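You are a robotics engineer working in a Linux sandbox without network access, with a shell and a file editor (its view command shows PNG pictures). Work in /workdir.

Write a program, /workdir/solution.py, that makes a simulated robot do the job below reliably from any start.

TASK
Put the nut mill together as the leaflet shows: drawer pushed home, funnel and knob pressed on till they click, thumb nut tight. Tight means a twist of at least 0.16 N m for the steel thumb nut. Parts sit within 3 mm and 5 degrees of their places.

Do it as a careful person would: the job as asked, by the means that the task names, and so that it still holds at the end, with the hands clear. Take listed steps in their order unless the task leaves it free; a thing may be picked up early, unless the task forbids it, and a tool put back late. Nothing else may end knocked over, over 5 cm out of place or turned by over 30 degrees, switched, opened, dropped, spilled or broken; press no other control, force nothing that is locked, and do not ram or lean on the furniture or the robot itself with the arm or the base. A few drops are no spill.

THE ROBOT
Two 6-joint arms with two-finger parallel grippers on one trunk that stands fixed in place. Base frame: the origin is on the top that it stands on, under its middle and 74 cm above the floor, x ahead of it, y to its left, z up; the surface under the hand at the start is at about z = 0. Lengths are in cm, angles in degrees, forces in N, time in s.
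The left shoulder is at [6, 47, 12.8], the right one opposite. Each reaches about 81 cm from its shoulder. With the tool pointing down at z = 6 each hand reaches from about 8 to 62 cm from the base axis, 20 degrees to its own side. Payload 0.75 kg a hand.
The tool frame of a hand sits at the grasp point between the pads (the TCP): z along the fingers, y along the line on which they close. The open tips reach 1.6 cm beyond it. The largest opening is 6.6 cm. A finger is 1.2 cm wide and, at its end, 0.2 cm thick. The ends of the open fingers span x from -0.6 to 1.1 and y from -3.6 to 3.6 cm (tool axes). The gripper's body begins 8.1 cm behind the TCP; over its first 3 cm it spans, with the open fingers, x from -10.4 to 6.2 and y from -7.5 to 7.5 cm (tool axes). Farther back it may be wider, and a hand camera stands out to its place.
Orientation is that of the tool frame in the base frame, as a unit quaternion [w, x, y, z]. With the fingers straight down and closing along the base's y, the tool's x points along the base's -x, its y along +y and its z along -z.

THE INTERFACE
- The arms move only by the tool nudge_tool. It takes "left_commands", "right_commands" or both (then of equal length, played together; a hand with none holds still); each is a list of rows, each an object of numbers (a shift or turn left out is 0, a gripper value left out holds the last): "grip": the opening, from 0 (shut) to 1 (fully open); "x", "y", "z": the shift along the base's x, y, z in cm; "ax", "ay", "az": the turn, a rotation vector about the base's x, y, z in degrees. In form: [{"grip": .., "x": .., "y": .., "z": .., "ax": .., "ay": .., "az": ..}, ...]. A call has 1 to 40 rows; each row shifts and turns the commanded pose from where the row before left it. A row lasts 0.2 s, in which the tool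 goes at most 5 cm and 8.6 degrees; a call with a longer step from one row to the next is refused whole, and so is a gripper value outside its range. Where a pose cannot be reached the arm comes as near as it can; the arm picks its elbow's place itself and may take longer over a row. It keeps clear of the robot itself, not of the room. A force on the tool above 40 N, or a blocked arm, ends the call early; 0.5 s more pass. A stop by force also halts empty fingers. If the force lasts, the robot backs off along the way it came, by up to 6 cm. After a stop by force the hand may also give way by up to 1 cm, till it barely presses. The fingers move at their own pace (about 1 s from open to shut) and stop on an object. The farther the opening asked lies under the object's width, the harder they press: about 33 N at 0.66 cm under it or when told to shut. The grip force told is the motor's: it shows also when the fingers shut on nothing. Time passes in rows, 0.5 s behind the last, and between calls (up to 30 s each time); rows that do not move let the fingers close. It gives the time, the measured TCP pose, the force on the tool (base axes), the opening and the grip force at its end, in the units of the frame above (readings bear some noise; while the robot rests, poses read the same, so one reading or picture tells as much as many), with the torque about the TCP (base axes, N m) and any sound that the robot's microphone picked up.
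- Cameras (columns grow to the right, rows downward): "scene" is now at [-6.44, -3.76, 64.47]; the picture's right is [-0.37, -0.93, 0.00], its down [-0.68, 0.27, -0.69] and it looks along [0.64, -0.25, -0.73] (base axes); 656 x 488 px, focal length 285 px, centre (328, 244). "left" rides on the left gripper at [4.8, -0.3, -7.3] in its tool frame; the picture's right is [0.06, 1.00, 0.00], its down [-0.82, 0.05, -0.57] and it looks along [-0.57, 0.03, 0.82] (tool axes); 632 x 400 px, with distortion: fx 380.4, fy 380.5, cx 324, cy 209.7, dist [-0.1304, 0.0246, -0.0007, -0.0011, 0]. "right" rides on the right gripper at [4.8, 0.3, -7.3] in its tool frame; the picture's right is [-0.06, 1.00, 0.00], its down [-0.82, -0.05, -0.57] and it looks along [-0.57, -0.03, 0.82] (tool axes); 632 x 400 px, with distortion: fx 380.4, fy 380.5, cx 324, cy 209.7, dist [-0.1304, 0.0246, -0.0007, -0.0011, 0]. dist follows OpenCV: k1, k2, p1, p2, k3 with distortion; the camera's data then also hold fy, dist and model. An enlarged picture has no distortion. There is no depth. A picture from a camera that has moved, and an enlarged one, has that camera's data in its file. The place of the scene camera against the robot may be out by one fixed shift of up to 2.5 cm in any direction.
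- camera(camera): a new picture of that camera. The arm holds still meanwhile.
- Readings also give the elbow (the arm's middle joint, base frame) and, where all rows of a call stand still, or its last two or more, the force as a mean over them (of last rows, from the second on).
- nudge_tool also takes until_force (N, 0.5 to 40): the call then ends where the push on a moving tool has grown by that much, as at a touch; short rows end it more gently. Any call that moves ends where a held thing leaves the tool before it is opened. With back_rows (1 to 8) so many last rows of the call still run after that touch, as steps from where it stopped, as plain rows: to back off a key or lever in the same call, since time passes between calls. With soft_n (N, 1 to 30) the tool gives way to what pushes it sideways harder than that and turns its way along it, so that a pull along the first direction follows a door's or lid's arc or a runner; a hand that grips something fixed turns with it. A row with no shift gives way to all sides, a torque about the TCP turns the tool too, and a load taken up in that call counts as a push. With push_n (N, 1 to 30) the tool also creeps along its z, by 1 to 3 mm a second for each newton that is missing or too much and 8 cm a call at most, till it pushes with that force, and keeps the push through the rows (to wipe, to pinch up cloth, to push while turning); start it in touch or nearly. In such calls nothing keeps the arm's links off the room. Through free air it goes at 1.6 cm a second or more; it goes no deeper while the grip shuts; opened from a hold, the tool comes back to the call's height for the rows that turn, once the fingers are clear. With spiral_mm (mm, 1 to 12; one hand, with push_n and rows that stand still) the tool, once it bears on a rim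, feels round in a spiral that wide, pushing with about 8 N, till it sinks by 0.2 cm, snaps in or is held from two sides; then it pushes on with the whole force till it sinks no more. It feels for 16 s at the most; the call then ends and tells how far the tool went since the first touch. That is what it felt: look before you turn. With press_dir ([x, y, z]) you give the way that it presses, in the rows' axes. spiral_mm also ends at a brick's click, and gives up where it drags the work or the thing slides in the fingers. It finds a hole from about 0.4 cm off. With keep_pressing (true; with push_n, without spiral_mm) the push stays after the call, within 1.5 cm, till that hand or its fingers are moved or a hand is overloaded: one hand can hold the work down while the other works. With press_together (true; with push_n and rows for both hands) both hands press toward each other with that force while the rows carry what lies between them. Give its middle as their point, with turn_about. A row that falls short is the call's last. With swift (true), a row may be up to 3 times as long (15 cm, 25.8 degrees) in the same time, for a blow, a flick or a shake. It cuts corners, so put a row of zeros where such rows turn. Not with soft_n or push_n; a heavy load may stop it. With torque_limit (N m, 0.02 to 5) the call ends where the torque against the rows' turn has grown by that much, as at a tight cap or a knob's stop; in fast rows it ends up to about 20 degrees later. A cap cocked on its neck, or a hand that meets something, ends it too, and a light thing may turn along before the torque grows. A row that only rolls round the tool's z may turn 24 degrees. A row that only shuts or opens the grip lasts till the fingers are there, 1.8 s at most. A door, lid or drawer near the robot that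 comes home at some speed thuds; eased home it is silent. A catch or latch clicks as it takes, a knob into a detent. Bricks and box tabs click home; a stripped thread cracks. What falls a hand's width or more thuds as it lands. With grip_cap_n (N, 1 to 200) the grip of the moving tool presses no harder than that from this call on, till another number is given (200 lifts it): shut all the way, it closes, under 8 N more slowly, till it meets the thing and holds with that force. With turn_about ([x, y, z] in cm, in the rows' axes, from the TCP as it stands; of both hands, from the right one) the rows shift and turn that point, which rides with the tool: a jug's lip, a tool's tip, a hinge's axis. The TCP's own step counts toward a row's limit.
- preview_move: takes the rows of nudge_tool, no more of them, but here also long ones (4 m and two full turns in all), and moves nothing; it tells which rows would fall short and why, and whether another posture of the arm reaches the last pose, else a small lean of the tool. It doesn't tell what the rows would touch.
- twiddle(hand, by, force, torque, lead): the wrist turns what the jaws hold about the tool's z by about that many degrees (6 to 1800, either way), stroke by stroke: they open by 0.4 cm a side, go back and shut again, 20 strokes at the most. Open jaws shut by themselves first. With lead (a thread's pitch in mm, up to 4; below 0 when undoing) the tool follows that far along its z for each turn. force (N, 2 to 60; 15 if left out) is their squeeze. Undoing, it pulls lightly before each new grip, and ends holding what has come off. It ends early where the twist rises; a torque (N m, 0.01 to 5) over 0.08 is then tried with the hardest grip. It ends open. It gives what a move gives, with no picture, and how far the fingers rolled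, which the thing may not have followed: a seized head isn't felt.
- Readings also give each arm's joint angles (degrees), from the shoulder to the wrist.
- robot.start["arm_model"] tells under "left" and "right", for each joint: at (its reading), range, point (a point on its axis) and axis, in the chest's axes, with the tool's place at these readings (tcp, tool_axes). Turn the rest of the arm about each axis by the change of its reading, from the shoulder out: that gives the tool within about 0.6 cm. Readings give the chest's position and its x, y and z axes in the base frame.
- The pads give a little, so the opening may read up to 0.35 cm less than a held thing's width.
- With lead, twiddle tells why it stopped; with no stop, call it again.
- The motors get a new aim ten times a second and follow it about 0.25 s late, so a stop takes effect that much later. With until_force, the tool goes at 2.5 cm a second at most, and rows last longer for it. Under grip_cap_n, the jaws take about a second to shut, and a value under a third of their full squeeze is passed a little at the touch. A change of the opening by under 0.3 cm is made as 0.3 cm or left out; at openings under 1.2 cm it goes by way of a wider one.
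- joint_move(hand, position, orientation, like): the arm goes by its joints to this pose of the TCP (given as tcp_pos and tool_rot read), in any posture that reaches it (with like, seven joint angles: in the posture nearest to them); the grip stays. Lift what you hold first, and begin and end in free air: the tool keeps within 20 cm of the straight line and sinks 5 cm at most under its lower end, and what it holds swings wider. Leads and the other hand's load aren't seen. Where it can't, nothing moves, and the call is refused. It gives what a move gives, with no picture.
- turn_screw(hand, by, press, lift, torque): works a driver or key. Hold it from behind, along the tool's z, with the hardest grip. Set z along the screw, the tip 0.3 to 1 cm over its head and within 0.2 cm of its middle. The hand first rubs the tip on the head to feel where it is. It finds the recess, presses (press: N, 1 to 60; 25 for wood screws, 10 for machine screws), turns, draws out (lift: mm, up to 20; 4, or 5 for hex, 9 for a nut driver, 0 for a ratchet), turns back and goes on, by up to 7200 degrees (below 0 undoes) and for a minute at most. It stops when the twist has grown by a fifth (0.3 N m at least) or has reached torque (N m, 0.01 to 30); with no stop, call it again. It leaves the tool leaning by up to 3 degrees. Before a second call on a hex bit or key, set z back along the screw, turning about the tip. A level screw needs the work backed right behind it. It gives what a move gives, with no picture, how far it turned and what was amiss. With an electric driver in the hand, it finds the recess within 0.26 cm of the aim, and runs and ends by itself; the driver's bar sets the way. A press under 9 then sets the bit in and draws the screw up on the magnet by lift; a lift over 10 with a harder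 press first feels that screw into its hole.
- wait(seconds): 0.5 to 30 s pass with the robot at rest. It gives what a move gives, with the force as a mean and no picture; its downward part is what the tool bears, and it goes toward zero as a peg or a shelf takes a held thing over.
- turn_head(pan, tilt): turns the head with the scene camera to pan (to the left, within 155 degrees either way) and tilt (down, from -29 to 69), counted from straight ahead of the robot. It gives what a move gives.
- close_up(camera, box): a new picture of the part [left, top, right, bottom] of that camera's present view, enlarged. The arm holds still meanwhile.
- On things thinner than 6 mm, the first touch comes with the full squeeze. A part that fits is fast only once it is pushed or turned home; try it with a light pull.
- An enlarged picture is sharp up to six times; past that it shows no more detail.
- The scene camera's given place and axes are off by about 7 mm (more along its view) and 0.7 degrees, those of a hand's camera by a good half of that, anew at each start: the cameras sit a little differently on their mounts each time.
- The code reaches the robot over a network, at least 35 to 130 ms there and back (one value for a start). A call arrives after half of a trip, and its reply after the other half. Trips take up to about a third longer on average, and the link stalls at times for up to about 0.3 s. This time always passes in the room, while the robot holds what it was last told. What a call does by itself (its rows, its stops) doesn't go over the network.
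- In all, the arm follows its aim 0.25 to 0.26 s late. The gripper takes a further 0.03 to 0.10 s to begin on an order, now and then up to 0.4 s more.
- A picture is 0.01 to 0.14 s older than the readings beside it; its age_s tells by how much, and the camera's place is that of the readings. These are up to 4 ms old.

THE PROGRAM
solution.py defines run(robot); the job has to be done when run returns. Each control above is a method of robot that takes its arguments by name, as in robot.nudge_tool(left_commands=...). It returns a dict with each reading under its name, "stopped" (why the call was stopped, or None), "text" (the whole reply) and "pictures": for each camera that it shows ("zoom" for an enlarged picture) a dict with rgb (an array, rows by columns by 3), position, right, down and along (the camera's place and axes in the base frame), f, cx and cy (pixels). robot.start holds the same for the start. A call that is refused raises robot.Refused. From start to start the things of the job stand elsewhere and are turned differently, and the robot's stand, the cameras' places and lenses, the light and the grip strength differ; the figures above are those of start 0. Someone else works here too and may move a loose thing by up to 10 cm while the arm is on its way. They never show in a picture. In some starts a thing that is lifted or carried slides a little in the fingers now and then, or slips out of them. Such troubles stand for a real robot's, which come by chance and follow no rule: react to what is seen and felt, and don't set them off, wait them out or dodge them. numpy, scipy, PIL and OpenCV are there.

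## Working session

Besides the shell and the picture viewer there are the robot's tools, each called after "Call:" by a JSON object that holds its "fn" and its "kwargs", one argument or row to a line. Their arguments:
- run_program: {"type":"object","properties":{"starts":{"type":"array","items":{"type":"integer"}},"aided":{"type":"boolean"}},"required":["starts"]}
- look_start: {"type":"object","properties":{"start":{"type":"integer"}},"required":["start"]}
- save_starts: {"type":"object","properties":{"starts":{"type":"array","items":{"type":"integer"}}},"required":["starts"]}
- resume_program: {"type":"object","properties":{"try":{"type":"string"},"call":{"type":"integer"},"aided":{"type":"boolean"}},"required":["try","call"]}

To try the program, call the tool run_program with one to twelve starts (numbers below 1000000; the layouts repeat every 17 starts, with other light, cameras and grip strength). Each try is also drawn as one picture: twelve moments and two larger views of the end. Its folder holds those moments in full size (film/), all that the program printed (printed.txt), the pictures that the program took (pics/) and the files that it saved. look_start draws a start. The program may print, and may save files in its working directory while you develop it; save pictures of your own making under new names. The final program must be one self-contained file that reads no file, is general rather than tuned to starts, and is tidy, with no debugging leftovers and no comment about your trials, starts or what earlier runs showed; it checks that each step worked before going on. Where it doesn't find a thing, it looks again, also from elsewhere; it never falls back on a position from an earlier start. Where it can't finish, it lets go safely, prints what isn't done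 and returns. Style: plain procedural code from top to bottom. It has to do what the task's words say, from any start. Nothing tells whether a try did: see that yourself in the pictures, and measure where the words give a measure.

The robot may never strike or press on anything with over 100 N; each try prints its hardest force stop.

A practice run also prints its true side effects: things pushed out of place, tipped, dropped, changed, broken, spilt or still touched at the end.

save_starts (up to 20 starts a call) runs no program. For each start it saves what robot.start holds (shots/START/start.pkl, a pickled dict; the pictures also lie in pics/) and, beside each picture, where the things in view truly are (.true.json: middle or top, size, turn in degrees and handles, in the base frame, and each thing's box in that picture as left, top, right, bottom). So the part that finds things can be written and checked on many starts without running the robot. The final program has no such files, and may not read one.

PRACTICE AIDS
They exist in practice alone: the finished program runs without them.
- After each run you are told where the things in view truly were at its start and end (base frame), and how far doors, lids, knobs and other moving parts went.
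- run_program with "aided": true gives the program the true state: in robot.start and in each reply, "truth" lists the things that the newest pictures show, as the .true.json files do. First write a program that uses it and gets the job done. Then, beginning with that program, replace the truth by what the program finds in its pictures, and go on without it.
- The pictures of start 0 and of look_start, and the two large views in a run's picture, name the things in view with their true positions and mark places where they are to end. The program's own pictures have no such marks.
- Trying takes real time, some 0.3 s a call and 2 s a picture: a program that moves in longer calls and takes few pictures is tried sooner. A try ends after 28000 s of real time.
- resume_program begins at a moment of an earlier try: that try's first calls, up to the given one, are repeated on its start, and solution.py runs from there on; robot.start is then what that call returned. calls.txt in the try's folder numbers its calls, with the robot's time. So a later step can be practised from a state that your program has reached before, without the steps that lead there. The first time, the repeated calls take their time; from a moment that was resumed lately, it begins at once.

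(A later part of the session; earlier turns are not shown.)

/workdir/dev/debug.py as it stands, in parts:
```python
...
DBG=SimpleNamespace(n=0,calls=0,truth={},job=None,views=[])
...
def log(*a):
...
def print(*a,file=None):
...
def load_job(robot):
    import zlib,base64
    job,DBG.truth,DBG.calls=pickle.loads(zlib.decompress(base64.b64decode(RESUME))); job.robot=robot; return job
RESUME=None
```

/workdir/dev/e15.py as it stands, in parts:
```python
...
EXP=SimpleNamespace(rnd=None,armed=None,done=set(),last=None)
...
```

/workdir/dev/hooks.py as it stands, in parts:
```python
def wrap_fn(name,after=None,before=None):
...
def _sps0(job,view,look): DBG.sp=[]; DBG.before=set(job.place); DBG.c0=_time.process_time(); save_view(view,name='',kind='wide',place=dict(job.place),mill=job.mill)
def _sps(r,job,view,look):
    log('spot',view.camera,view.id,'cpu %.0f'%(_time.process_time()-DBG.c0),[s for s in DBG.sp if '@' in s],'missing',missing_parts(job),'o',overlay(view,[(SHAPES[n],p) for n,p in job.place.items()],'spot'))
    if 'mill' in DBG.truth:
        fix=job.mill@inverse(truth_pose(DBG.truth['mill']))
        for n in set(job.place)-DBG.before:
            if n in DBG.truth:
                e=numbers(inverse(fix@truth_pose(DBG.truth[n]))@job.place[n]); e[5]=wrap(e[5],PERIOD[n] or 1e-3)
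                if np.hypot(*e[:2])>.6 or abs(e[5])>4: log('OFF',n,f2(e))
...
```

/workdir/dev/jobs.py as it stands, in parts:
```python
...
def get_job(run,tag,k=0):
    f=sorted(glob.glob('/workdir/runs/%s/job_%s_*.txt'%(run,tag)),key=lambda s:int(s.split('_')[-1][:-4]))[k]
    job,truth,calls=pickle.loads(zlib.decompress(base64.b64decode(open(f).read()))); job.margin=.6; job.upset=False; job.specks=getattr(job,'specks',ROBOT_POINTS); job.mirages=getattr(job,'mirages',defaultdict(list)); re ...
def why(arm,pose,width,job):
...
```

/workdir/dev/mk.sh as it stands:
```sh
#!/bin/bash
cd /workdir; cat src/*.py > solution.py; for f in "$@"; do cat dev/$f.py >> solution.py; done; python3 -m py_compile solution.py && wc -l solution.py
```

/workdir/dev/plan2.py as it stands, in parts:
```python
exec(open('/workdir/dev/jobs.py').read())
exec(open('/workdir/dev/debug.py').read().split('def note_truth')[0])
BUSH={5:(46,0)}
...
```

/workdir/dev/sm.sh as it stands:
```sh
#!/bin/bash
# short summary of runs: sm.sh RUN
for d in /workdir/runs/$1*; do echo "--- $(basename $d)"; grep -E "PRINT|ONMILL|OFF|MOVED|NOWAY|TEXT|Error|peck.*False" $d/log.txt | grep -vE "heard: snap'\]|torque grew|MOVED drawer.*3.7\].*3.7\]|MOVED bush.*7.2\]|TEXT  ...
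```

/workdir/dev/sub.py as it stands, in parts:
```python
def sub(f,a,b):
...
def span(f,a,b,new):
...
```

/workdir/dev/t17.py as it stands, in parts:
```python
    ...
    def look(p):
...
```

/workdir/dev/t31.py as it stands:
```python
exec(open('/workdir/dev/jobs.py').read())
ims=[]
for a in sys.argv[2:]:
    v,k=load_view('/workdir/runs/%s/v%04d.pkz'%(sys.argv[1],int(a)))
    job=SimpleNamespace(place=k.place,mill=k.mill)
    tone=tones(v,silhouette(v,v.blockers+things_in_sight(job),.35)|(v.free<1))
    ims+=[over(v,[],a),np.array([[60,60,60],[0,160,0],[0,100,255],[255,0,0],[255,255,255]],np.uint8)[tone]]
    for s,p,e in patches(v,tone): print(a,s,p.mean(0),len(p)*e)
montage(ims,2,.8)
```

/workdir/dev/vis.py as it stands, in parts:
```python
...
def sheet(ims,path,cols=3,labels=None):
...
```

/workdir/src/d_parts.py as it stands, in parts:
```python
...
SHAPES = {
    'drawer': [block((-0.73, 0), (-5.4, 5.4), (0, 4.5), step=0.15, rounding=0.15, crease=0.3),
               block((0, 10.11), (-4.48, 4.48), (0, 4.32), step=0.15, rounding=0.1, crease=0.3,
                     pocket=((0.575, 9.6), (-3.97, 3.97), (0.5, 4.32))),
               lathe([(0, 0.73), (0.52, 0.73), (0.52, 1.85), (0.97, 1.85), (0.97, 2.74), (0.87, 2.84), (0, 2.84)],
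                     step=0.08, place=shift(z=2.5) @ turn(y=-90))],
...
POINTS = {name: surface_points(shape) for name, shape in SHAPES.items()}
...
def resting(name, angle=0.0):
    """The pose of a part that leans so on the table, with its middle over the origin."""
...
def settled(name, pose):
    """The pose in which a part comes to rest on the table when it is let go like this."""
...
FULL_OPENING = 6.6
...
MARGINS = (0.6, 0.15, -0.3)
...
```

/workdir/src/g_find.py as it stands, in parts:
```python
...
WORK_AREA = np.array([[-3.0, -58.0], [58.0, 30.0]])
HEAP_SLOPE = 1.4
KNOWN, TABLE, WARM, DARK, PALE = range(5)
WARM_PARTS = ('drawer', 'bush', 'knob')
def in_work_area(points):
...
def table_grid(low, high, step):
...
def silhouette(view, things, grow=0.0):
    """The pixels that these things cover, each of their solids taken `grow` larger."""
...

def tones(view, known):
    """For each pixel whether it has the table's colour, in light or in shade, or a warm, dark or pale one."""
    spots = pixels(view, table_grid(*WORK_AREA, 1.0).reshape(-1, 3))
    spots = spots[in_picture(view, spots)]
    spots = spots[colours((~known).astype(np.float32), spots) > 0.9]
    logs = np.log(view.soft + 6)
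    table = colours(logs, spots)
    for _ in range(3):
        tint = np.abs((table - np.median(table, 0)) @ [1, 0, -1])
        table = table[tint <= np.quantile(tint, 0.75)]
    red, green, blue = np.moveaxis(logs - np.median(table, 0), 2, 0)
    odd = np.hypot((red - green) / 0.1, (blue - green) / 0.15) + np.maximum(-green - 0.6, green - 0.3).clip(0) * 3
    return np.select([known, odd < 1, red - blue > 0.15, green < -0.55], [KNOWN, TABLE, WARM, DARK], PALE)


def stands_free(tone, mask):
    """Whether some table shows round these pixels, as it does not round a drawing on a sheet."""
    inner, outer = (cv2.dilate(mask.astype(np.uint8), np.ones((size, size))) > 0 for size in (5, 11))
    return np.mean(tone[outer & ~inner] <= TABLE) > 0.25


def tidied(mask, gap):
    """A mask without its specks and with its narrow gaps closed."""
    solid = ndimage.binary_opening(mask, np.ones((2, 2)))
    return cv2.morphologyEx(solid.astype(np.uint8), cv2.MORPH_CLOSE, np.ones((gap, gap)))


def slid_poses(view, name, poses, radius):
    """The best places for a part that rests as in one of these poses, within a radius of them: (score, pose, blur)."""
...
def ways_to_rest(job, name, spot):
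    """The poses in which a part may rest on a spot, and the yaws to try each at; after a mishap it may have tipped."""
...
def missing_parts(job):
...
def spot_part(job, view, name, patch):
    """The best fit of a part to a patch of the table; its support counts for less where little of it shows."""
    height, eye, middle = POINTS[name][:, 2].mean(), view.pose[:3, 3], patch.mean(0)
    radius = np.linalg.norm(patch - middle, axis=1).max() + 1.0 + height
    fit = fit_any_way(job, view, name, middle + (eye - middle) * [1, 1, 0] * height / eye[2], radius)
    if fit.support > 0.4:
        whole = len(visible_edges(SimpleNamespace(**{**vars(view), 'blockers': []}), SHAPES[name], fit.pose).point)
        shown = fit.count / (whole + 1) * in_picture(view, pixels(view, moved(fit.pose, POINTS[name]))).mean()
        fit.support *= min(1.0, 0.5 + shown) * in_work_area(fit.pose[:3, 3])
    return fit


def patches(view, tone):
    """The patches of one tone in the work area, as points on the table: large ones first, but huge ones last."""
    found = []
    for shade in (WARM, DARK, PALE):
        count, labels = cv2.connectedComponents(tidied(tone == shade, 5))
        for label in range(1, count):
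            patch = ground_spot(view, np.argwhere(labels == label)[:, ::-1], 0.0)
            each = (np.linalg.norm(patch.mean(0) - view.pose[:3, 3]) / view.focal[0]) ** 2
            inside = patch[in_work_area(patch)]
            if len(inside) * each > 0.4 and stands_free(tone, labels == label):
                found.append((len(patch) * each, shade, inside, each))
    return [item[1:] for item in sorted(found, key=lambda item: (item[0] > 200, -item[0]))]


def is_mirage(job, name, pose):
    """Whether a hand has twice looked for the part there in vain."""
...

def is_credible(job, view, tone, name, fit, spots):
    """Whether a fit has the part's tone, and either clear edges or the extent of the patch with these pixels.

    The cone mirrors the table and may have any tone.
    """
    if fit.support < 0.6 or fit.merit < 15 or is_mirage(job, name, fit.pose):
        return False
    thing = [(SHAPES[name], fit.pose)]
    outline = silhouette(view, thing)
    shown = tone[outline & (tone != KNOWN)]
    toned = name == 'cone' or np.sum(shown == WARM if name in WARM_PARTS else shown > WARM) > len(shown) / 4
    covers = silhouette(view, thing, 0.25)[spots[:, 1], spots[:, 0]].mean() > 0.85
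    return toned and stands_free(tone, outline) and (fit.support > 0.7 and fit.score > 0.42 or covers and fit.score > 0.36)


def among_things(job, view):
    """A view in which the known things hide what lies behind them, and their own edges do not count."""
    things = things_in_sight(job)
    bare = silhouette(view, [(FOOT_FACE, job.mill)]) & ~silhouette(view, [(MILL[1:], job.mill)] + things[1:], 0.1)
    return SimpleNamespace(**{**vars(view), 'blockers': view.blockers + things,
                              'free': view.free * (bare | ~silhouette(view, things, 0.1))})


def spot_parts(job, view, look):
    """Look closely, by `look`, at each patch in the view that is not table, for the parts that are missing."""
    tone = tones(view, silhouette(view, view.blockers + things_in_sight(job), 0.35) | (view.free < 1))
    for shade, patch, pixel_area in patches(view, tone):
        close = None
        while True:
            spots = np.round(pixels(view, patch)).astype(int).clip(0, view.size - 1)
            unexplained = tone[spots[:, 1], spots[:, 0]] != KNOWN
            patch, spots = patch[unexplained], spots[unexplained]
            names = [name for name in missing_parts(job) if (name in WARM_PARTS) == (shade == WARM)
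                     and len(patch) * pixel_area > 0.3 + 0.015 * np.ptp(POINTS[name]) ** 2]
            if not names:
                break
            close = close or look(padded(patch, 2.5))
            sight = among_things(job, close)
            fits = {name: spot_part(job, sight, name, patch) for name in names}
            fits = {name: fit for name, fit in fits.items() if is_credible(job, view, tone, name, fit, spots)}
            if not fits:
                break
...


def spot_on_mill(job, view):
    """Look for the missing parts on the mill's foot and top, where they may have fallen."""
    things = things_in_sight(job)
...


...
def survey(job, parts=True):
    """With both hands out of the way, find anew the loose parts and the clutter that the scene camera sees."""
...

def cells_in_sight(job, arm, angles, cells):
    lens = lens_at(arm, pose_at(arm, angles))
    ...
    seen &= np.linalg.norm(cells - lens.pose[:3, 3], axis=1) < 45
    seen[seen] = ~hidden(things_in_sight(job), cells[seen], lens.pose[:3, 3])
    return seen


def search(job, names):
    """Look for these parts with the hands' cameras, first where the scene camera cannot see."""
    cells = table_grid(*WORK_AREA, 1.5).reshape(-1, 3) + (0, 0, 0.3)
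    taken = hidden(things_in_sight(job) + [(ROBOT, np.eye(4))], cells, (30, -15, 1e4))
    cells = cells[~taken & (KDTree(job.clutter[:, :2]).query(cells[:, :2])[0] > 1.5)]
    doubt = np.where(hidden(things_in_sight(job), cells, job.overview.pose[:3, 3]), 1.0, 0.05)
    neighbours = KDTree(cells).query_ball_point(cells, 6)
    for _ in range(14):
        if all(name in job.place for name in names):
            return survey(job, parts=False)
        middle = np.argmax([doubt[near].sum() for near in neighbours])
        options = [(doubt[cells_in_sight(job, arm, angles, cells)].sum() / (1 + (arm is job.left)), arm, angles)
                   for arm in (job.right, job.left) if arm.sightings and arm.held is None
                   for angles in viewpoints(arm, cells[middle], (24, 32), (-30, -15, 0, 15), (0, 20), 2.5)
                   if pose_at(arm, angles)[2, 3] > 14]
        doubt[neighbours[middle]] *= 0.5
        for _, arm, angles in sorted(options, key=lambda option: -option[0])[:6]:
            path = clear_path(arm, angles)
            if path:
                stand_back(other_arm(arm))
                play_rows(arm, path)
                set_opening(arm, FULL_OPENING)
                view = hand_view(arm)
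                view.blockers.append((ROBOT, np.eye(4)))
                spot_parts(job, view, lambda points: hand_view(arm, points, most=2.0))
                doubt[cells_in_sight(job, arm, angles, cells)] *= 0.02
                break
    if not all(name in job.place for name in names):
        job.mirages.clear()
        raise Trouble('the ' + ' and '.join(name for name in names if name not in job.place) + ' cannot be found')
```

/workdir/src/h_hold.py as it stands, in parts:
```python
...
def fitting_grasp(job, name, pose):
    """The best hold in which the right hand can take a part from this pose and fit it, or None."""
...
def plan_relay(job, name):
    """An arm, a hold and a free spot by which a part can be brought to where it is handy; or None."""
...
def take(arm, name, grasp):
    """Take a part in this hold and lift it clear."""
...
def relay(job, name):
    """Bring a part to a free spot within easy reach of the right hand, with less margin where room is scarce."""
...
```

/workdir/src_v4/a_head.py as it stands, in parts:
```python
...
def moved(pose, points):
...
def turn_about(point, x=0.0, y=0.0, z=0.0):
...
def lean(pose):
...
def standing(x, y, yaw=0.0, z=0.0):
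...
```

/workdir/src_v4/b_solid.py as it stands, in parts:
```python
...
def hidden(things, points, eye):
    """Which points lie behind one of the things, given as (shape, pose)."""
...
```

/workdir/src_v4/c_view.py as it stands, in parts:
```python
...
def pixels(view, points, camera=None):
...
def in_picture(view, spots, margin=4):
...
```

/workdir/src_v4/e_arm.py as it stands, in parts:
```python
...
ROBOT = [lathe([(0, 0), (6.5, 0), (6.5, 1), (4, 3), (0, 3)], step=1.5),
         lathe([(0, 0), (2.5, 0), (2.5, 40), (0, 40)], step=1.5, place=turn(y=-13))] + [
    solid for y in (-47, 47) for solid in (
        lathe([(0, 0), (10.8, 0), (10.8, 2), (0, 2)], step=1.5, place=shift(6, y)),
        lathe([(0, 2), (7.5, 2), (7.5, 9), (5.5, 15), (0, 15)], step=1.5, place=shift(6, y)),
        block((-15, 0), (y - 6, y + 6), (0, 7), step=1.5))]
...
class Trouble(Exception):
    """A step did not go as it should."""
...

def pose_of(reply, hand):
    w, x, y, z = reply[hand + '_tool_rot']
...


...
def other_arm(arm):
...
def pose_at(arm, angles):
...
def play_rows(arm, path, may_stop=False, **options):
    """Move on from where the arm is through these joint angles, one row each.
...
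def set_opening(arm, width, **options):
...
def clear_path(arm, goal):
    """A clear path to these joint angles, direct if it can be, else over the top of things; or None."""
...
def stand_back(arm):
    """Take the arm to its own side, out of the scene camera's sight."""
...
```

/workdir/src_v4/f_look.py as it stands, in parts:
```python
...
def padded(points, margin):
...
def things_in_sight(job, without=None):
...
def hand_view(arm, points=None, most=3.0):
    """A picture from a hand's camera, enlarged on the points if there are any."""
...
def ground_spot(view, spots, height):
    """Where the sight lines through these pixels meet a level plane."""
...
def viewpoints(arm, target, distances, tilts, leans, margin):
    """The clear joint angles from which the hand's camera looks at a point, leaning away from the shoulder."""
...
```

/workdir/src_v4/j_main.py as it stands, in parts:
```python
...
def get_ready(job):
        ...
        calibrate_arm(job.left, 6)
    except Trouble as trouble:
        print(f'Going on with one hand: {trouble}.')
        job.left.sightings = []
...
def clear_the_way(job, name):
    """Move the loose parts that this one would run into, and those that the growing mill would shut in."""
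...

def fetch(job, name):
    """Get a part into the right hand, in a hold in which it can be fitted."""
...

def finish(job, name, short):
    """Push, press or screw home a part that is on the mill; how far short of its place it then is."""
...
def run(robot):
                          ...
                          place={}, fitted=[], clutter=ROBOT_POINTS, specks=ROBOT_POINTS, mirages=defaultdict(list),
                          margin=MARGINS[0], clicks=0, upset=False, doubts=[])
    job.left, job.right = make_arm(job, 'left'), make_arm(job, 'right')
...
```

View /workdir/pics/a.png

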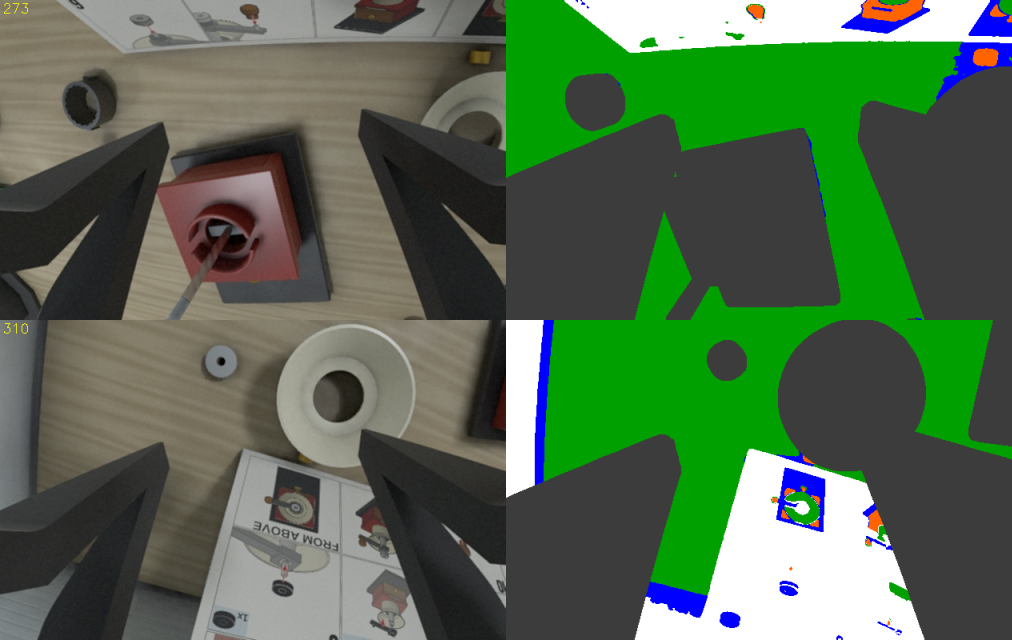

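```bash
cd /workdir && python3 - <<'E'
exec(open('dev/sub.py').read())
sub('src/g_find.py','KNOWN, TABLE, WARM, DARK, PALE = range(5)','KNOWN, TABLE, WARM, SHADE, DARK, PALE = range(6)')
span('src/g_find.py','def tones(view, known):','def tidied','''def tones(view, known):
    """For each pixel whether it has the table's colour, even in deep shade, or a warm, dark or pale one."""
    spots = pixels(view, table_grid(*WORK_AREA, 1.0).reshape(-1, 3))
    spots = spots[in_picture(view, spots)]
    columns, rows = np.round(spots).astype(int).T
    logs = np.log(view.soft + 6)
    table = logs[rows, columns][~known[rows, columns]]
    if len(table) < 30:
        return np.full(known.shape, KNOWN)
    for _ in range(3):
        tint = np.abs((table - np.median(table, 0)) @ [1, 0, -1])
        table = table[tint <= np.quantile(tint, 0.75)]
    red, green, blue = np.moveaxis(logs - np.median(table, 0), 2, 0)
    tinted = np.hypot((red - green) / 0.1, (blue - green) / 0.15)
    odd = tinted + np.maximum(-green - 0.6, green - 0.3).clip(0) * 3
    return np.select([known, odd < 1, red - blue > 0.15, green > -0.55, tinted < 1], [KNOWN, TABLE, WARM, PALE, SHADE], DARK)


def stands_free(tone, mask):
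    """Whether some table shows round these pixels, as it does not round a drawing on a sheet."""
    inner, outer = (cv2.dilate(mask.astype(np.uint8), np.ones((size, size))) > 0 for size in (5, 11))
    return np.isin(tone[outer & ~inner], (KNOWN, TABLE, SHADE)).mean() > 0.25


''')
sub('src/g_find.py','''    for shade in (WARM, DARK, PALE):
        count, labels = cv2.connectedComponents(tidied(tone == shade, 5))''','''    for kinds in ((WARM,), (SHADE, DARK), (PALE,)):
        count, labels = cv2.connectedComponents(tidied(np.isin(tone, kinds), 5))''')
sub('src/g_find.py','found.append((len(patch) * each, shade, inside, each))','found.append((len(patch) * each, WARM in kinds, inside, each))')
sub('src/g_find.py','min(1.0, 0.5 + shown)','min(1.0, 0.4 + shown)')
span('src/g_find.py','def is_credible(','def among_things','''def is_credible(job, view, tone, name, fit, spots=None):
    """Whether a fit has the part's tone, and either clear edges or the extent of the patch with these pixels.

    The cone mirrors the table and may have any tone.
    """
    if fit.support < 0.6 or fit.merit < 15 or is_mirage(job, name, fit.pose):
        return False
    thing = [(SHAPES[name], fit.pose)]
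    outline = silhouette(view, thing)
    shown = tone[outline & (tone != KNOWN)]
    toned = name == 'cone' or np.sum(shown == WARM if name in WARM_PARTS else shown > WARM) > len(shown) / 4
    covers = spots is not None and silhouette(view, thing, 0.25)[spots[:, 1], spots[:, 0]].mean() > 0.85
    clear = fit.support > 0.7 and fit.score > 0.42
    return toned and stands_free(tone, outline) and (clear or covers and fit.score > 0.36)


''')
span('src/g_find.py','def spot_parts(job, view, look):','def spot_on_mill','''def outlines(job, view, tone, name):
    """The few poses in which a part's outline shows best on the open table, away from known and large things."""
    _, labels, stats, _ = cv2.connectedComponentsWithStats(tidied(tone > TABLE, 5))
    large = (labels > 0) & (stats[labels, cv2.CC_STAT_AREA] * (view.pose[2, 3] / view.focal[0]) ** 2 > 40)
    view = among_things(job, view)
    view.free *= ~ndimage.binary_dilation(large | (tone == KNOWN), iterations=2)
    found, best = [], []
    for spot in table_grid(WORK_AREA[0] + 4, WORK_AREA[1], 10.0).reshape(-1, 3):
        if in_picture(view, pixels(view, spot), -20):
            for pose, yaws in ways_to_rest(job, name, spot):
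                found += slid_poses(view, name, [turn_about(spot, z=yaw) @ pose for yaw in yaws[::2]], 7)
    for score, pose, _ in sorted(found, key=lambda each: -each[0]):
        apart = all(np.linalg.norm((pose - other)[:2, 3]) > 2 for other in best)
        best += [pose] * bool(score > 0.17 and apart and in_work_area(pose[:3, 3]))
    return best[:3]


def note_part(job, view, tone, name, pose):
    job.place[name] = pose
    tone[silhouette(view, [(SHAPES[name], pose)], 0.35)] = KNOWN


def spot_parts(job, view, look):
    """Look closely, by `look`, for the missing parts: at each patch that is not table, then at likely outlines."""
    tone = tones(view, silhouette(view, view.blockers + things_in_sight(job), 0.35) | (view.free < 1))
    for warm, patch, pixel_area in patches(view, tone):
        close = None
        while True:
            spots = np.round(pixels(view, patch)).astype(int).clip(0, view.size - 1)
            unexplained = tone[spots[:, 1], spots[:, 0]] != KNOWN
            patch, spots = patch[unexplained], spots[unexplained]
            names = [name for name in missing_parts(job) if (name in WARM_PARTS) == warm
                     and len(patch) * pixel_area > 0.3 + 0.015 * np.ptp(POINTS[name]) ** 2]
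            if not names:
                break
            close = close or look(padded(patch, 2.5))
            sight = among_things(job, close)
            fits = {name: spot_part(job, sight, name, patch) for name in names}
            fits = {name: fit for name, fit in fits.items() if is_credible(job, view, tone, name, fit, spots)}
            if not fits:
                break
            name = max(fits, key=lambda each: fits[each].merit)
            note_part(job, view, tone, name, fits[name].pose)
    for name in missing_parts(job):
        for pose in outlines(job, view, tone, name):
            patch = ground_spot(view, pixels(view, moved(pose, POINTS[name])), 0.0)
            fit = spot_part(job, among_things(job, look(padded(patch, 2.5))), name, patch)
            if is_credible(job, view, tone, name, fit):
                note_part(job, view, tone, name, fit.pose)
                break


''')
E
python3 - <<'E'
s=open('/workdir/dev/t31.py').read().replace('[0,100,255],[255,0,0]','[0,100,255],[0,80,0],[255,0,0]'); open('/workdir/dev/t31.py','w').write(s)
E
python3 dev/t31.py 041_start62 273 310; grep -n "def t2[0-9]" -r dev | head; head -30 dev/t24.py
```

```text
273 False [ 54.53 -11.75  -0.  ] 163.8335054599026
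273 False [ 50.5  -31.22  -0.  ] 16.48133576734597
273 True [ 50.95 -32.15  -0.  ] 4.737278276977056
273 True [ 54.65 -32.86  -0.  ] 1.6844554174856678
310 False [ 54.92 -31.45   0.  ] 14.114431492589155
310 False [ 57.22 -31.15   0.  ] 3.1764732605172665
310 True [ 56.44 -21.82   0.  ] 3.109304918795064
310 False [ 51.95 -33.1   -0.  ] 1.6945884940348752
310 True [ 55.77 -32.82  -0.  ] 0.6332416613333833
310 True [ 55.76 -29.49   0.  ] 0.5244297044950018
310 True [ 51.75 -32.04   0.  ] 0.41395363073529207
310 False [ 54.91 -30.92   0.  ] 79.32288386322041
exec(open('/workdir/dev/views.py').read())
from PIL import Image
def calls_of(d):
    out=[]
    with open(d+'/calls.pkl','rb') as f:
        while True:
            try: out.append(pickle.load(f))
            except EOFError: return out
def pic(f):
    j=json.load(open(f[:-4]+'.json')); j['rgb']=np.array(Image.open(f).convert('RGB')); return j
ims=[]
for d in sorted(glob.glob('/workdir/runs/'+sys.argv[1]+'*')):
    cs=calls_of(d)
    for hand in ('right','left'):
        idx=[i for i,c in enumerate(cs[:80]) if c[0]=='camera' and c[1]['camera']==hand]
        if not idx: continue
        i=idx[0]; r=cs[i][2]
        f=sorted(glob.glob(d+'/pics/*_%s.png'%hand))[1]
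        v=make_view(pic(f)); w=cs[i-1][2][hand+'_gripper_width']
        v.pose=inverse(pose_of(cs[i-1][2],hand))@v.pose
        shape=finger_edges(w)
        fits=[fit_shape([v], shape, np.eye(4), [0.5] * 3 + [0.6] * 3, (20, 14, 8, 5, 3, 3), about=v.pose, first=shift(x, y)) for x in (-0.4, 0, 0.4) for y in (-0.4, 0, 0.4)]
        fit=best_fit(fits)
        print(d[-11:],hand,w,'%.2f'%fit.support,'%.2f'%fit.score,numbers(inverse(v.pose)@inverse(fit.pose)@v.pose),np.sort([x.support for x in fits]))
        if hand=='right' or fit.support<.8: ims.append(over(v,[(shape,fit.pose)],d[-7:]+hand+' %.2f'%fit.support)[150:])
montage(ims[:15],3,.8)
```

```bash
cd /workdir && python3 - <<'E'
exec(open('dev/sub.py').read())
span('src/g_find.py','def search(job, names):',None,'''def search(job, names):
    """Look for these parts with the hands' cameras, first where the scene camera cannot see; True if all are found."""
    cells = table_grid(*WORK_AREA, 1.5).reshape(-1, 3) + (0, 0, 0.3)
    taken = hidden(things_in_sight(job) + [(ROBOT, np.eye(4))], cells, (30, -15, 1e4))
    cells = cells[~taken & (KDTree(job.clutter[:, :2]).query(cells[:, :2])[0] > 1.5)]
    doubt = np.where(hidden(things_in_sight(job), cells, job.overview.pose[:3, 3]), 1.0, 0.05)
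    neighbours = KDTree(cells).query_ball_point(cells, 6)
    for _ in range(12):
        if all(name in job.place for name in names):
            break
        middle = np.argmax([doubt[near].sum() for near in neighbours])
        options = [(doubt[cells_in_sight(arm, angles, cells)].sum() / (1 + (arm is job.left)), arm, angles)
                   for arm in (job.right, job.left) if arm.sightings and arm.held is None
                   for angles in viewpoints(arm, cells[middle], (24, 32), (-30, -15, 0, 15), (0, 20), 2.5)
                   if pose_at(arm, angles)[2, 3] > 14]
        doubt[neighbours[middle]] *= 0.5
        for _, arm, angles in sorted(options, key=lambda option: -option[0] * job.dice.uniform(0.8, 1.2))[:6]:
            path = clear_path(arm, angles)
            if path:
                stand_back(other_arm(arm))
                play_rows(arm, path)
                set_opening(arm, FULL_OPENING)
                view = hand_view(arm)
                view.blockers.append((ROBOT, np.eye(4)))
                spot_parts(job, view, lambda points: hand_view(arm, points, most=2.0))
                doubt[cells_in_sight(arm, angles, cells)] *= 0.02
                break
    survey(job, parts=False)
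    return all(name in job.place for name in names)
''')
sub('src/g_find.py','def cells_in_sight(job, arm, angles, cells):','def cells_in_sight(arm, angles, cells):')
sub('src/g_find.py','seen[seen] = ~hidden(things_in_sight(job), cells[seen]','seen[seen] = ~hidden(things_in_sight(arm.job), cells[seen]')
span('src/j_main.py','def fetch(job, name):','def finish(','''def make_room(job, name):
    """Move the nearest loose part that may keep the hands from this one; False if there is none to move."""
    tree = KDTree(moved(job.place[name], POINTS[name]))
    gaps = {other: tree.query(moved(pose, POINTS[other]))[0].min() - POINTS[other][:, 2].max()
            for other, pose in job.place.items() if other != name and other not in job.fitted}
    return any(relay(job, other) for other in sorted(gaps, key=gaps.get) if gaps[other] < 3)


def fetch(job, name):
    """Get a part into the right hand, in a hold in which it can be fitted."""
    if name not in job.place and not search(job, [name]):
        job.mirages.clear()
        raise Trouble(f'the {name} cannot be found')
    clear_the_way(job, name)
    for _ in range(5):
        grasp = fitting_grasp(job, name, job.place[name])
        if grasp is not None:
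            take(job.right, name, grasp)
            job.right.fitting = True
            return
        if not relay(job, name) and not make_room(job, name):
            job.mirages[name].append(job.place.pop(name)[:2, 3])
            break
    raise Trouble(f'the {name} is out of reach')


''')
sub('src/j_main.py',"margin=MARGINS[0], clicks=0, upset=False, doubts=[])","margin=MARGINS[0], clicks=0, upset=False, doubts=[], dice=np.random.default_rng(0))")
sub('dev/jobs.py','job.margin=.6;','job.margin=.6; job.dice=np.random.default_rng(0);')
E
```

```text
(no output)
```

```bash
cd /workdir && python3 - <<'E'
exec(open('dev/sub.py').read())
sub('src/e_arm.py','''def pose_of(reply, hand):''','''MISHAPS = (Trouble, ValueError, LookupError)  # a picture that shows too little can also make a computation fail


def pose_of(reply, hand):''') if 'def pose_of' in open('src/e_arm.py').read() else None
s=open('src/j_main.py').read()
s=s.replace('''        except Trouble as trouble:
            print(f'Looking again''','''        except MISHAPS as trouble:
            print(f'Looking again''').replace('''            except Trouble as trouble:
                print(f'Trying again''','''            except MISHAPS as trouble:
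                print(f'Trying again''').replace('''        except Trouble as trouble:
            print(f'The {arm.hand} hand''','''        except MISHAPS as trouble:
            print(f'The {arm.hand} hand''')
open('src/j_main.py','w').write(s)
E
cat >> dev/hooks.py <<'E'
def _tb(name):
    f=globals()[name]
    def g(*a,**k):
        try: return f(*a,**k)
        except Trouble: raise
        except Exception:
            import traceback; log('Error',traceback.format_exc()[-900:]); raise
    globals()[name]=g
for n in ('mount','take_stock','get_ready','put_down'): _tb(n)
wrap_fn('outlines',lambda r,job,view,tone,name:DBG.sp.append('@sweep %s %s'%(name,[(round(p[0,3]),round(p[1,3])) for p in r])))
E
grep -n "MISHAPS" src/*.py; sed -i 's/^def _sps(r,job,view,look):/def _sps(r,job,view,look):/' dev/hooks.py
cat > dev/t32.py <<'E'
exec(open('/workdir/dev/jobs.py').read())
for run,tag,name,angs in (('041_start61','nut','nut',(180,90)),('041_start60','knob','knob',(180,76)),('041_start64','crank','crank',(90,-90)),('041_start64','ring','ring',(180,))):
  for ang in angs:
    for x,y,yaw in ((26.4,-36.9,127),(15,-6,0),(45,0,40),(22,-30,200)):
        job=get_job(run,tag,0); job.upset=True; job.place[name]=standing(x,y,yaw)@resting(name,ang); t=time.time(); out=[]
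        for k in range(4):
            if fitting_grasp(job,name,job.place[name]): out.append('fit'); break
            r=plan_relay(job,name)
            if r is None: out.append('none'); break
            out.append('%s->%.0f@%s'%(r[0].hand,lean(r[2]),r[2][:2,3].round())); job.place[name]=settled(name,r[2])
        print(name,ang,x,y,out,'%.0fs'%(time.time()-t),flush=True)
E
export OMP_NUM_THREADS=1 OPENBLAS_NUM_THREADS=1; python3 dev/t32.py
```

```text
src/e_arm.py:31:MISHAPS = (Trouble, ValueError, LookupError)  # a picture that shows too little can also make a computation fail
src/j_main.py:158:        except MISHAPS as trouble:
src/j_main.py:170:            except MISHAPS as trouble:
src/j_main.py:185:        except MISHAPS as trouble:
nut 180 26.4 -36.9 ['right->103@[16. -6.]', 'right->20@[15. -6.]', 'fit'] 8s
nut 180 15 -6 ['right->103@[16. -6.]', 'right->20@[15. -6.]', 'fit'] 15s
nut 180 45 0 ['right->103@[16. -6.]', 'right->20@[15. -6.]', 'fit'] 7s
nut 180 22 -30 ['right->103@[16. -6.]', 'right->20@[15. -6.]', 'fit'] 8s
nut 90 26.4 -36.9 ['right->90@[11. -6.]', 'right->20@[15. -6.]', 'fit'] 2s
nut 90 15 -6 ['right->20@[15. -6.]', 'fit'] 1s
nut 90 45 0 ['left->90@[12. -8.]', 'right->20@[15. -6.]', 'fit'] 1s
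nut 90 22 -30 ['right->20@[15. -6.]', 'fit'] 1s
knob 180 26.4 -36.9 ['right->103@[ 16. -10.]', 'right->6@[15. -9.]', 'fit'] 8s
knob 180 15 -6 ['right->103@[ 16. -10.]', 'right->6@[15. -9.]', 'fit'] 15s
knob 180 45 0 ['right->103@[17. -9.]', 'right->6@[15. -9.]', 'fit'] 7s
knob 180 22 -30 ['right->103@[ 16. -10.]', 'right->6@[15. -9.]', 'fit'] 8s
knob 76 26.4 -36.9 ['right->76@[ 15. -11.]', 'right->6@[15. -9.]', 'fit'] 1s
knob 76 15 -6 ['right->6@[15. -9.]', 'fit'] 1s
knob 76 45 0 ['left->76@[15. -7.]', 'right->6@[15. -9.]', 'fit'] 1s
knob 76 22 -30 ['right->6@[15. -9.]', 'fit'] 1s
crank 90 26.4 -36.9 ['right->50@[22.  5.]', 'fit'] 0s
crank 90 15 -6 ['right->50@[20. -1.]', 'fit'] 0s
crank 90 45 0 ['right->50@[20. -1.]', 'fit'] 0s
crank 90 22 -30 ['right->50@[22.  5.]', 'fit'] 0s
crank -90 26.4 -36.9 ['right->50@[16.  6.]', 'fit'] 0s
crank -90 15 -6 ['right->50@[15.  1.]', 'fit'] 0s
crank -90 45 0 ['right->50@[16. -1.]', 'fit'] 0s
crank -90 22 -30 ['right->50@[16.  6.]', 'fit'] 0s
ring 180 26.4 -36.9 ['right->90@[ 13. -28.]', 'right->15@[18. -0.]', 'fit'] 9s
ring 180 15 -6 ['right->90@[ 13. -28.]', 'right->15@[18. -0.]', 'fit'] 10s
ring 180 45 0 ['right->90@[ 11. -26.]', 'right->15@[18. -0.]', 'fit'] 6s
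ring 180 22 -30 ['right->90@[ 13. -28.]', 'right->15@[18. -0.]', 'fit'] 7s
```

```bash
cd /workdir && cat dev/res.sh; ls runs/041_start64/job_crank* runs/041_start60/job_knob* runs/041_start68/job_knob* runs/041_start62/job_bush* | tr '\n' ' '; head -3 runs/041_start64/calls.txt; grep -c . runs/041_start64/calls.txt
```

```text
#!/bin/bash
# usage: res.sh RUN tag  -> appends the saved job to solution.py and prints the call number
f=$(ls /workdir/runs/$1*/job_$2_*.txt | head -1); echo "RESUME='$(cat $f)'" >> /workdir/solution.py; echo $f
runs/041_start60/job_knob_709.txt runs/041_start60/job_knob_732.txt runs/041_start60/job_knob_739.txt runs/041_start60/job_knob_746.txt runs/041_start60/job_knob_753.txt runs/041_start60/job_knob_760.txt runs/041_start60/job_knob_767.txt runs/041_start60/job_knob_774.txt runs/041_start60/job_knob_781.txt runs/041_start60/job_knob_788.txt runs/041_start62/job_bush_234.txt runs/041_start62/job_bush_270.txt runs/041_start62/job_bush_351.txt runs/041_start62/job_bush_425.txt runs/041_start62/job_bush_505.txt runs/041_start62/job_bush_585.txt runs/041_start62/job_bush_664.txt runs/041_start62/job_bush_743.txt runs/041_start62/job_bush_824.txt runs/041_start62/job_bush_905.txt runs/041_start64/job_crank_568.txt runs/041_start64/job_crank_594.txt runs/041_start64/job_crank_671.txt runs/041_start64/job_crank_698.txt runs/041_start64/job_crank_724.txt runs/041_start64/job_crank_749.txt runs/041_start68/job_knob_729.txt runs/041_start68/job_knob_752.txt runs/041_start68/job_knob_770.txt runs/041_start68/job_knob_779.txt runs/041_start68/job_knob_787.txt runs/041_start68/job_knob_793.txt runs/041_start68/job_knob_799.txt runs/041_start68/job_knob_805.txt runs/041_start68/job_knob_811.txt runs/041_start68/job_knob_817.txt 1 1.0 s nudge_tool
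2 4.8 s nudge_tool
3 9.8 s nudge_tool
749
```

```bash
cd /workdir && python3 - <<'E'
s=open('dev/debug.py').read()
s=s.replace("""    job,DBG.truth,DBG.calls=pickle.loads(zlib.decompress(base64.b64decode(RESUME))); job.robot=robot; return job""",
"""    js=[pickle.loads(zlib.decompress(base64.b64decode(r))) for r in RESUME.split()]
    job,DBG.truth,DBG.calls=min(js,key=lambda j:abs(j[0].reply['time']-robot.start['time'])); job.robot=robot; job.dice=np.random.default_rng(0); return job""")
open('dev/debug.py','w').write(s)
open('dev/res.sh','w').write('''#!/bin/bash
# usage: res.sh RUN/job_tag_N ...  -> appends the saved jobs to solution.py
echo "RESUME='$(for a in "$@"; do cat /workdir/runs/$a.txt; echo -n ' '; done)'" >> /workdir/solution.py
''')
E
dev/mk.sh debug hooks; dev/res.sh 041_start64/job_crank_594 041_start61/job_nut_517 041_start60/job_knob_732 041_start68/job_knob_752 041_start62/job_bush_270
```

```text
2531 solution.py
```

Call:
{"fn": "resume_program", "kwargs": {
  "try": "041_start64",
  "call": 594,
  "aided": true
}}

```text
start 64: the program ran to its end; ended at 1422 s after 278 calls; force stops 0; side effects: none; picture: runs/042_start64/film.png
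truly, at the start (base frame, cm): red mill body middle [32.1, -17.0, 9.2], turned -90.0 degrees; wooden mill drawer middle [31.1, -1.7, 2.3], turned -84.0 degrees; toothed ring middle [44.0, -3.6, 1.5], turned -84.0 degrees; brass bush middle [18.6, 3.1, 0.5], turned -56.0 degrees; grinding cone middle [25.5, 9.3, 4.3], turned -131.0 degrees; iron crank middle [26.0, -36.7, 1.1], turned 138.0 degrees; black washer middle [13.3, -10.0, 0.4], turned -127.0 degrees; cream feed funnel middle [42.1, -35.1, 3.2], turned 2.0 degrees; wooden crank knob middle [7.0, -20.0, 1.6], turned 151.0 degrees; steel thumb nut middle [47.3, -21.8, 0.8], turned 125.0 degrees; green hopper lid middle [29.5, 23.0, 1.6], turned 90.0 degrees; leaflet middle [61.8, -18.6, 13.3], turned -91.0 degrees; hopper middle [44.5, 33.0, 3.9], turned 90.0 degrees; green portion slide middle [29.5, 35.3, 1.6], turned 0.0 degrees
truly, at the end (base frame, cm): red mill body middle [32.1, -17.0, 9.2], turned -90.0 degrees; wooden mill drawer middle [34.1, -16.9, 3.7], turned -90.0 degrees; toothed ring middle [36.0, -17.0, 9.0], turned -90.0 degrees; grinding cone middle [36.0, -17.0, 12.0], turned -180.0 degrees; iron crank middle [36.0, -21.1, 15.8], turned -90.0 degrees; black washer middle [36.1, -17.0, 16.8], turned -153.0 degrees; cream feed funnel middle [36.0, -17.0, 10.7], turned -52.0 degrees; wooden crank knob middle [36.0, -25.6, 16.9], turned 78.0 degrees; steel thumb nut middle [36.0, -17.0, 18.0], turned 113.0 degrees; long sleeve middle [46.0, 46.5, 5.6], turned 90.0 degrees; steel spout middle [38.7, 42.7, 2.0], turned 90.0 degrees; filler base middle [27.5, 55.5, 8.7], turned -90.0 degrees; green portion slide middle [29.5, 35.3, 1.6], turned 0.0 degrees; hopper middle [44.5, 33.0, 3.9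], turned 90.0 degrees; long sleeve middle [46.0, 64.5, 5.6], turned 90.0 degrees; peg board middle [46.0, 55.5, 1.5], turned -90.0 degrees
```

Call:
{"fn": "resume_program", "kwargs": {
  "try": "041_start61",
  "call": 517,
  "aided": true
}}

```text
start 61: the program ran to its end; ended at 1179 s after 193 calls; force stops 0; side effects: none; picture: runs/043_start61/film.png
truly, at the start (base frame, cm): red mill body middle [31.4, -18.1, 9.2], turned -91.0 degrees; wooden mill drawer middle [21.8, 6.5, 2.3], turned -27.0 degrees; toothed ring middle [42.6, 14.2, 1.5], turned 177.0 degrees; grinding cone middle [37.3, -5.0, 4.3], turned 0.0 degrees; iron crank middle [46.8, -47.4, 1.1], turned -71.0 degrees; black washer middle [21.7, -50.0, 0.4], turned 48.0 degrees; cream feed funnel middle [44.7, -33.3, 3.2], turned 90.0 degrees; wooden crank knob middle [27.5, -43.2, 1.6], turned 78.0 degrees; steel thumb nut middle [33.1, -34.7, 0.8], turned -26.0 degrees; long sleeve middle [46.0, 46.5, 5.6], turned 90.0 degrees; steel spout middle [38.7, 42.7, 2.0], turned 90.0 degrees; hopper middle [44.5, 33.0, 3.9], turned 90.0 degrees; peg board middle [46.0, 55.5, 1.5], turned -90.0 degrees; green portion slide middle [29.5, 35.3, 1.6], turned 0.0 degrees; long sleeve middle [46.0, 64.5, 5.6], turned 90.0 degrees; filler base middle [27.5, 55.5, 8.7], turned -90.0 degrees
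truly, at the end (base frame, cm): red mill body middle [31.4, -18.1, 9.2], turned -91.0 degrees; wooden mill drawer middle [33.3, -18.1, 3.7], turned -91.0 degrees; toothed ring middle [35.3, -18.2, 9.0], turned 88.0 degrees; grinding cone middle [35.3, -18.2, 12.0], turned -1.0 degrees; iron crank middle [35.2, -22.3, 15.8], turned -91.0 degrees; black washer middle [35.4, -18.2, 16.8], turned 39.0 degrees; cream feed funnel middle [35.3, -18.2, 10.7], turned 134.0 degrees; wooden crank knob middle [35.1, -26.8, 16.9], turned 85.0 degrees; steel thumb nut middle [35.3, -18.2, 18.0], turned -106.0 degrees; long sleeve middle [46.0, 46.5, 5.6], turned 90.0 degrees; steel spout middle [38.7, 42.7, 2.0], turned 90.0 degrees; filler base middle [27.5, 55.5, 8.7], turned -90.0 degrees; green portion slide middle [29.5, 35.3, 1.6], turned 0.0 degrees; hopper middle [44.5, 33.0, 3.9], turned 90.0 degrees; long sleeve middle [46.0, 64.5, 5.6], turned 90.0 degrees; peg board middle [46.0, 55.5, 1.5], turned -90.0 degrees
```

Call:
{"fn": "resume_program", "kwargs": {
  "try": "041_start60",
  "call": 732,
  "aided": true
}}

```text
start 60: the program ran to its end; ended at 1431 s after 116 calls; force stops 0; side effects: none; picture: runs/044_start60/film.png
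truly, at the start (base frame, cm): red mill body middle [34.4, -21.2, 9.2], turned -99.0 degrees; wooden mill drawer middle [28.5, 0.4, 2.3], turned 46.0 degrees; toothed ring middle [44.7, -5.1, 1.5], turned -103.0 degrees; brass bush middle [15.6, -13.6, 0.5], turned -22.0 degrees; grinding cone middle [41.1, 10.5, 4.3], turned -83.0 degrees; iron crank middle [29.8, -37.3, 1.1], turned -9.0 degrees; black washer middle [19.6, -12.5, 0.4], turned -86.0 degrees; cream feed funnel middle [43.0, -39.7, 3.2], turned 92.0 degrees; wooden crank knob middle [18.1, -32.8, 1.6], turned -126.0 degrees; steel thumb nut middle [18.2, -26.6, 0.8], turned -147.0 degrees; green hopper lid middle [29.5, 18.0, 1.6], turned 90.0 degrees; leaflet middle [61.6, -23.3, 13.3], turned -89.0 degrees; hopper middle [44.5, 28.0, 3.9], turned 90.0 degrees; green portion slide middle [29.5, 30.3, 1.6], turned 0.0 degrees; steel spout middle [38.7, 37.7, 2.0], turned 90.0 degrees
truly, at the end (base frame, cm): red mill body middle [34.5, -21.2, 9.2], turned -99.0 degrees; wooden mill drawer middle [36.4, -21.6, 3.7], turned -99.0 degrees; toothed ring middle [38.3, -21.8, 9.0], turned -99.0 degrees; grinding cone middle [38.3, -21.8, 12.0], turned -98.0 degrees; iron crank middle [37.7, -25.9, 15.8], turned -98.0 degrees; black washer middle [38.4, -21.8, 16.8], turned -122.0 degrees; cream feed funnel middle [38.3, -21.8, 10.7], turned -139.0 degrees; wooden crank knob middle [37.1, -30.3, 16.9], turned 26.0 degrees; steel thumb nut middle [38.3, -21.8, 18.0], turned -175.0 degrees; long sleeve middle [46.0, 41.5, 5.6], turned 90.0 degrees; filler base middle [27.5, 50.5, 8.7], turned -90.0 degrees; steel spout middle [38.7, 37.7, 2.0], turned 90.0 degrees; long sleeve middle [46.0, 59.5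, 5.6], turned 90.0 degrees; green portion slide middle [29.5, 30.3, 1.6], turned 0.0 degrees; peg board middle [46.0, 50.5, 1.5], turned -90.0 degrees; hopper middle [44.5, 28.0, 3.9], turned 90.0 degrees
```

Call:
{"fn": "resume_program", "kwargs": {
  "try": "041_start62",
  "call": 270,
  "aided": true
}}

```text
start 62: the program ran to its end; ended at 1494 s after 591 calls; force stops 0; side effects: none; picture: runs/045_start62/film.png
truly, at the start (base frame, cm): red mill body middle [31.3, -10.2, 9.2], turned -77.0 degrees; wooden mill drawer middle [20.3, 9.6, 2.3], turned -99.0 degrees; toothed ring middle [46.9, 9.3, 1.5], turned -10.0 degrees; brass bush middle [47.0, -10.2, 0.5], turned -85.0 degrees; grinding cone middle [39.4, 9.3, 4.3], turned 45.0 degrees; iron crank middle [29.1, -31.7, 1.1], turned 28.0 degrees; black washer middle [25.1, -40.5, 0.4], turned -119.0 degrees; cream feed funnel middle [44.4, -31.0, 3.2], turned 91.0 degrees; wooden crank knob middle [18.5, -29.9, 1.6], turned -22.0 degrees; steel thumb nut middle [44.5, -42.3, 0.8], turned -38.0 degrees; green hopper lid middle [29.5, 23.0, 1.6], turned 90.0 degrees; hopper middle [44.5, 33.0, 3.9], turned 90.0 degrees; leaflet middle [61.9, -17.0, 13.3], turned -90.0 degrees; green portion slide middle [29.5, 35.3, 1.6], turned 0.0 degrees; steel spout middle [38.7, 42.7, 2.0], turned 90.0 degrees
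truly, at the end (base frame, cm): red mill body middle [31.3, -10.2, 9.2], turned -77.0 degrees; wooden mill drawer middle [33.2, -9.6, 3.7], turned -77.0 degrees; toothed ring middle [35.2, -9.3, 9.0], turned -77.0 degrees; grinding cone middle [35.2, -9.3, 12.0], turned -79.0 degrees; iron crank middle [36.0, -13.4, 15.8], turned -79.0 degrees; black washer middle [35.2, -9.3, 16.8], turned -87.0 degrees; cream feed funnel middle [35.2, -9.3, 10.7], turned 122.0 degrees; wooden crank knob middle [36.9, -17.8, 16.9], turned -22.0 degrees; steel thumb nut middle [35.2, -9.3, 18.0], turned 19.0 degrees; long sleeve middle [46.0, 46.5, 5.6], turned 90.0 degrees; steel spout middle [38.7, 42.7, 2.0], turned 90.0 degrees; filler base middle [27.5, 55.5, 8.7], turned -90.0 degrees; green portion slide middle [29.5, 35.3, 1.6], turned 0.0 degrees; hopper middle [44.5, 33.0, 3.9], turned 90.0 degrees; peg board middle [46.0, 55.5, 1.5], turned -90.0 degrees; leaflet middle [61.9, 55.5, 13.3], turned -90.0 degrees
```

```bash
cd /workdir; for r in 042 043 044 045; do dev/sm.sh $r; grep -E "relay|spot " runs/$r*/log.txt | cut -c1-220 | head -14; done
```

```text
--- 042_start64
[598] OFF crank 0.03 1.09 2.27 89.98 2.83 -3.77
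[872] PRINT The nut mill is assembled.
[872] SEAT knob -0.06 sup 0.92 -0.02 -0.05 0.01 -0.34 -0.55 20.46 true ('0.02 0.00 -0.21 168.00', 4) o 40
[598] spot right 597 cpu 2 ['crank 0.75@598(28,-41)'] missing [] o 1
[600] relay crank right 19.57 -0.78 120 margin 0.6
--- 043_start61
[539] MOVED nut [14.4, -5.8, 1.7] [16.1, -4.3, 1.0] tilt 13
[540] MOVED nut [16.1, -4.3, 1.0] [16.7, -4.1, 0.8] tilt 0
[544] PRINT Trying again: the nut needs another hold.
[710] PRINT The nut mill is assembled.
[710] SEAT knob -0.06 sup 0.89 0.01 -0.07 -0.05 -0.78 0.53 99.60 true ('0.05 -0.05 -0.21 176.00', 4) o 27
[517] relay nut right 15.79 -5.54 -73 margin 0.6
[540] relay nut right 15.18 -6.31 -107 margin 0.6
--- 044_start60
[732] NOWAY relay knob 0.6
[732] NOWAY relay knob 0.15
[732] NOWAY relay knob -0.3
[732] PRINT Trying again: the knob is out of reach.
[762] MOVED knob [14.6, -8.9, 1.5] [15.3, -8.2, 1.3] tilt 76
[848] PRINT The nut mill is assembled.
[848] SEAT knob -0.1 sup 0.94 -0.04 0.06 -0.05 -0.35 -0.18 -39.59 true ('0.00 0.09 -0.21 125.00', 4) o 26
[732] NOWAY relay knob 0.6
[732] NOWAY relay knob 0.15
[732] NOWAY relay knob -0.3
[739] spot scene 738 cpu 3 ['knob 0.92@739(23,-30)'] missing [] o 5
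[739] relay knob right 16.40 -8.19 -81 margin 0.6
[763] relay knob right 15.11 -9.19 -90 margin 0.6
--- 045_start62
[301] OFF cone -0.17 0.13 -0.08 0.00 0.00 4.18
[356] NOWAY relay bush 0.6
[356] NOWAY relay bush 0.15
[356] NOWAY relay bush -0.3
[861] PRINT The nut mill is assembled.
[861] SEAT knob -0.04 sup 1.0 0.05 -0.12 -0.08 -0.96 0.82 79.36 true ('0.08 -0.15 -0.21 55.00', 4) o 80
[281] spot right 273 cpu 24 ['cone 0.55@275(43,-15)', '@sweep bush [(35, -17), (40, -16), (44, -11)]', 'bush 0.53@276(36,-18)', 'bush 0.51@277(39,-16)', 'bush 0.61@278(44,-12)', '@sweep cone [(36, -18), (44, -15), (41, -
[294] spot right 284 cpu 20 ['@sweep bush [(45, -45)]', '@sweep cone [(47, -26), (42, -19), (42, -17)]'] missing ['bush', 'cone'] o 2
[301] spot right 297 cpu 5 ['cone 0.99@298(39,9)', '@sweep bush [(27, 27), (31, 18), (45, 29)]'] missing ['bush'] o 3
[306] spot right 305 cpu 3 ['@sweep bush [(20, -31)]', 'bush 0.54@306(20,-31)'] missing ['bush'] o 4
[315] spot right 309 cpu 5 ['@sweep bush [(53, -11), (54, -9), (57, -6)]', 'bush 0.58@313(53,-9)', 'bush 0.68@314(54,-8)'] missing ['bush'] o 5
[320] spot right 318 cpu 1 ['bush 0.68@319(52,-19)', 'bush 0.96@320(51,-32)'] missing [] o 6
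[322] relay cone left 12.00 -9.00 -30 margin 0.6
[356] NOWAY relay bush 0.6
[356] NOWAY relay bush 0.15
[356] NOWAY relay bush -0.3
[356] relay funnel right 18.00 9.00 60 margin 0.6
[380] relay bush right 15.19 -18.11 -78 margin 0.6
[442] relay ring left 6.00 -15.00 -90 margin 0.6
```

```bash
cd /workdir && dev/mk.sh debug hooks e15 && cat > dev/sm2.sh <<'E'
#!/bin/bash
/workdir/dev/sm.sh $1 | grep -vE "dropped on purpose|MOVED|heard: thud|EXP dropped|ONMILL.*\{\}|NOWAY relay.*(0.6|0.15)$" | sed 's/PRINT //; s/(array(//; s/EXP lies //; s/Trying again: /! /' | cut -c1-125 | uniq -f1 -c | sed 's/^ *1 //'
E
chmod +x dev/sm2.sh; rm -rf runs/02[0-8]* 2>/dev/null; df -h /workdir | tail -1
```

```text
2562 solution.py
/dev/vda        252G   15G   68G  18% /
```

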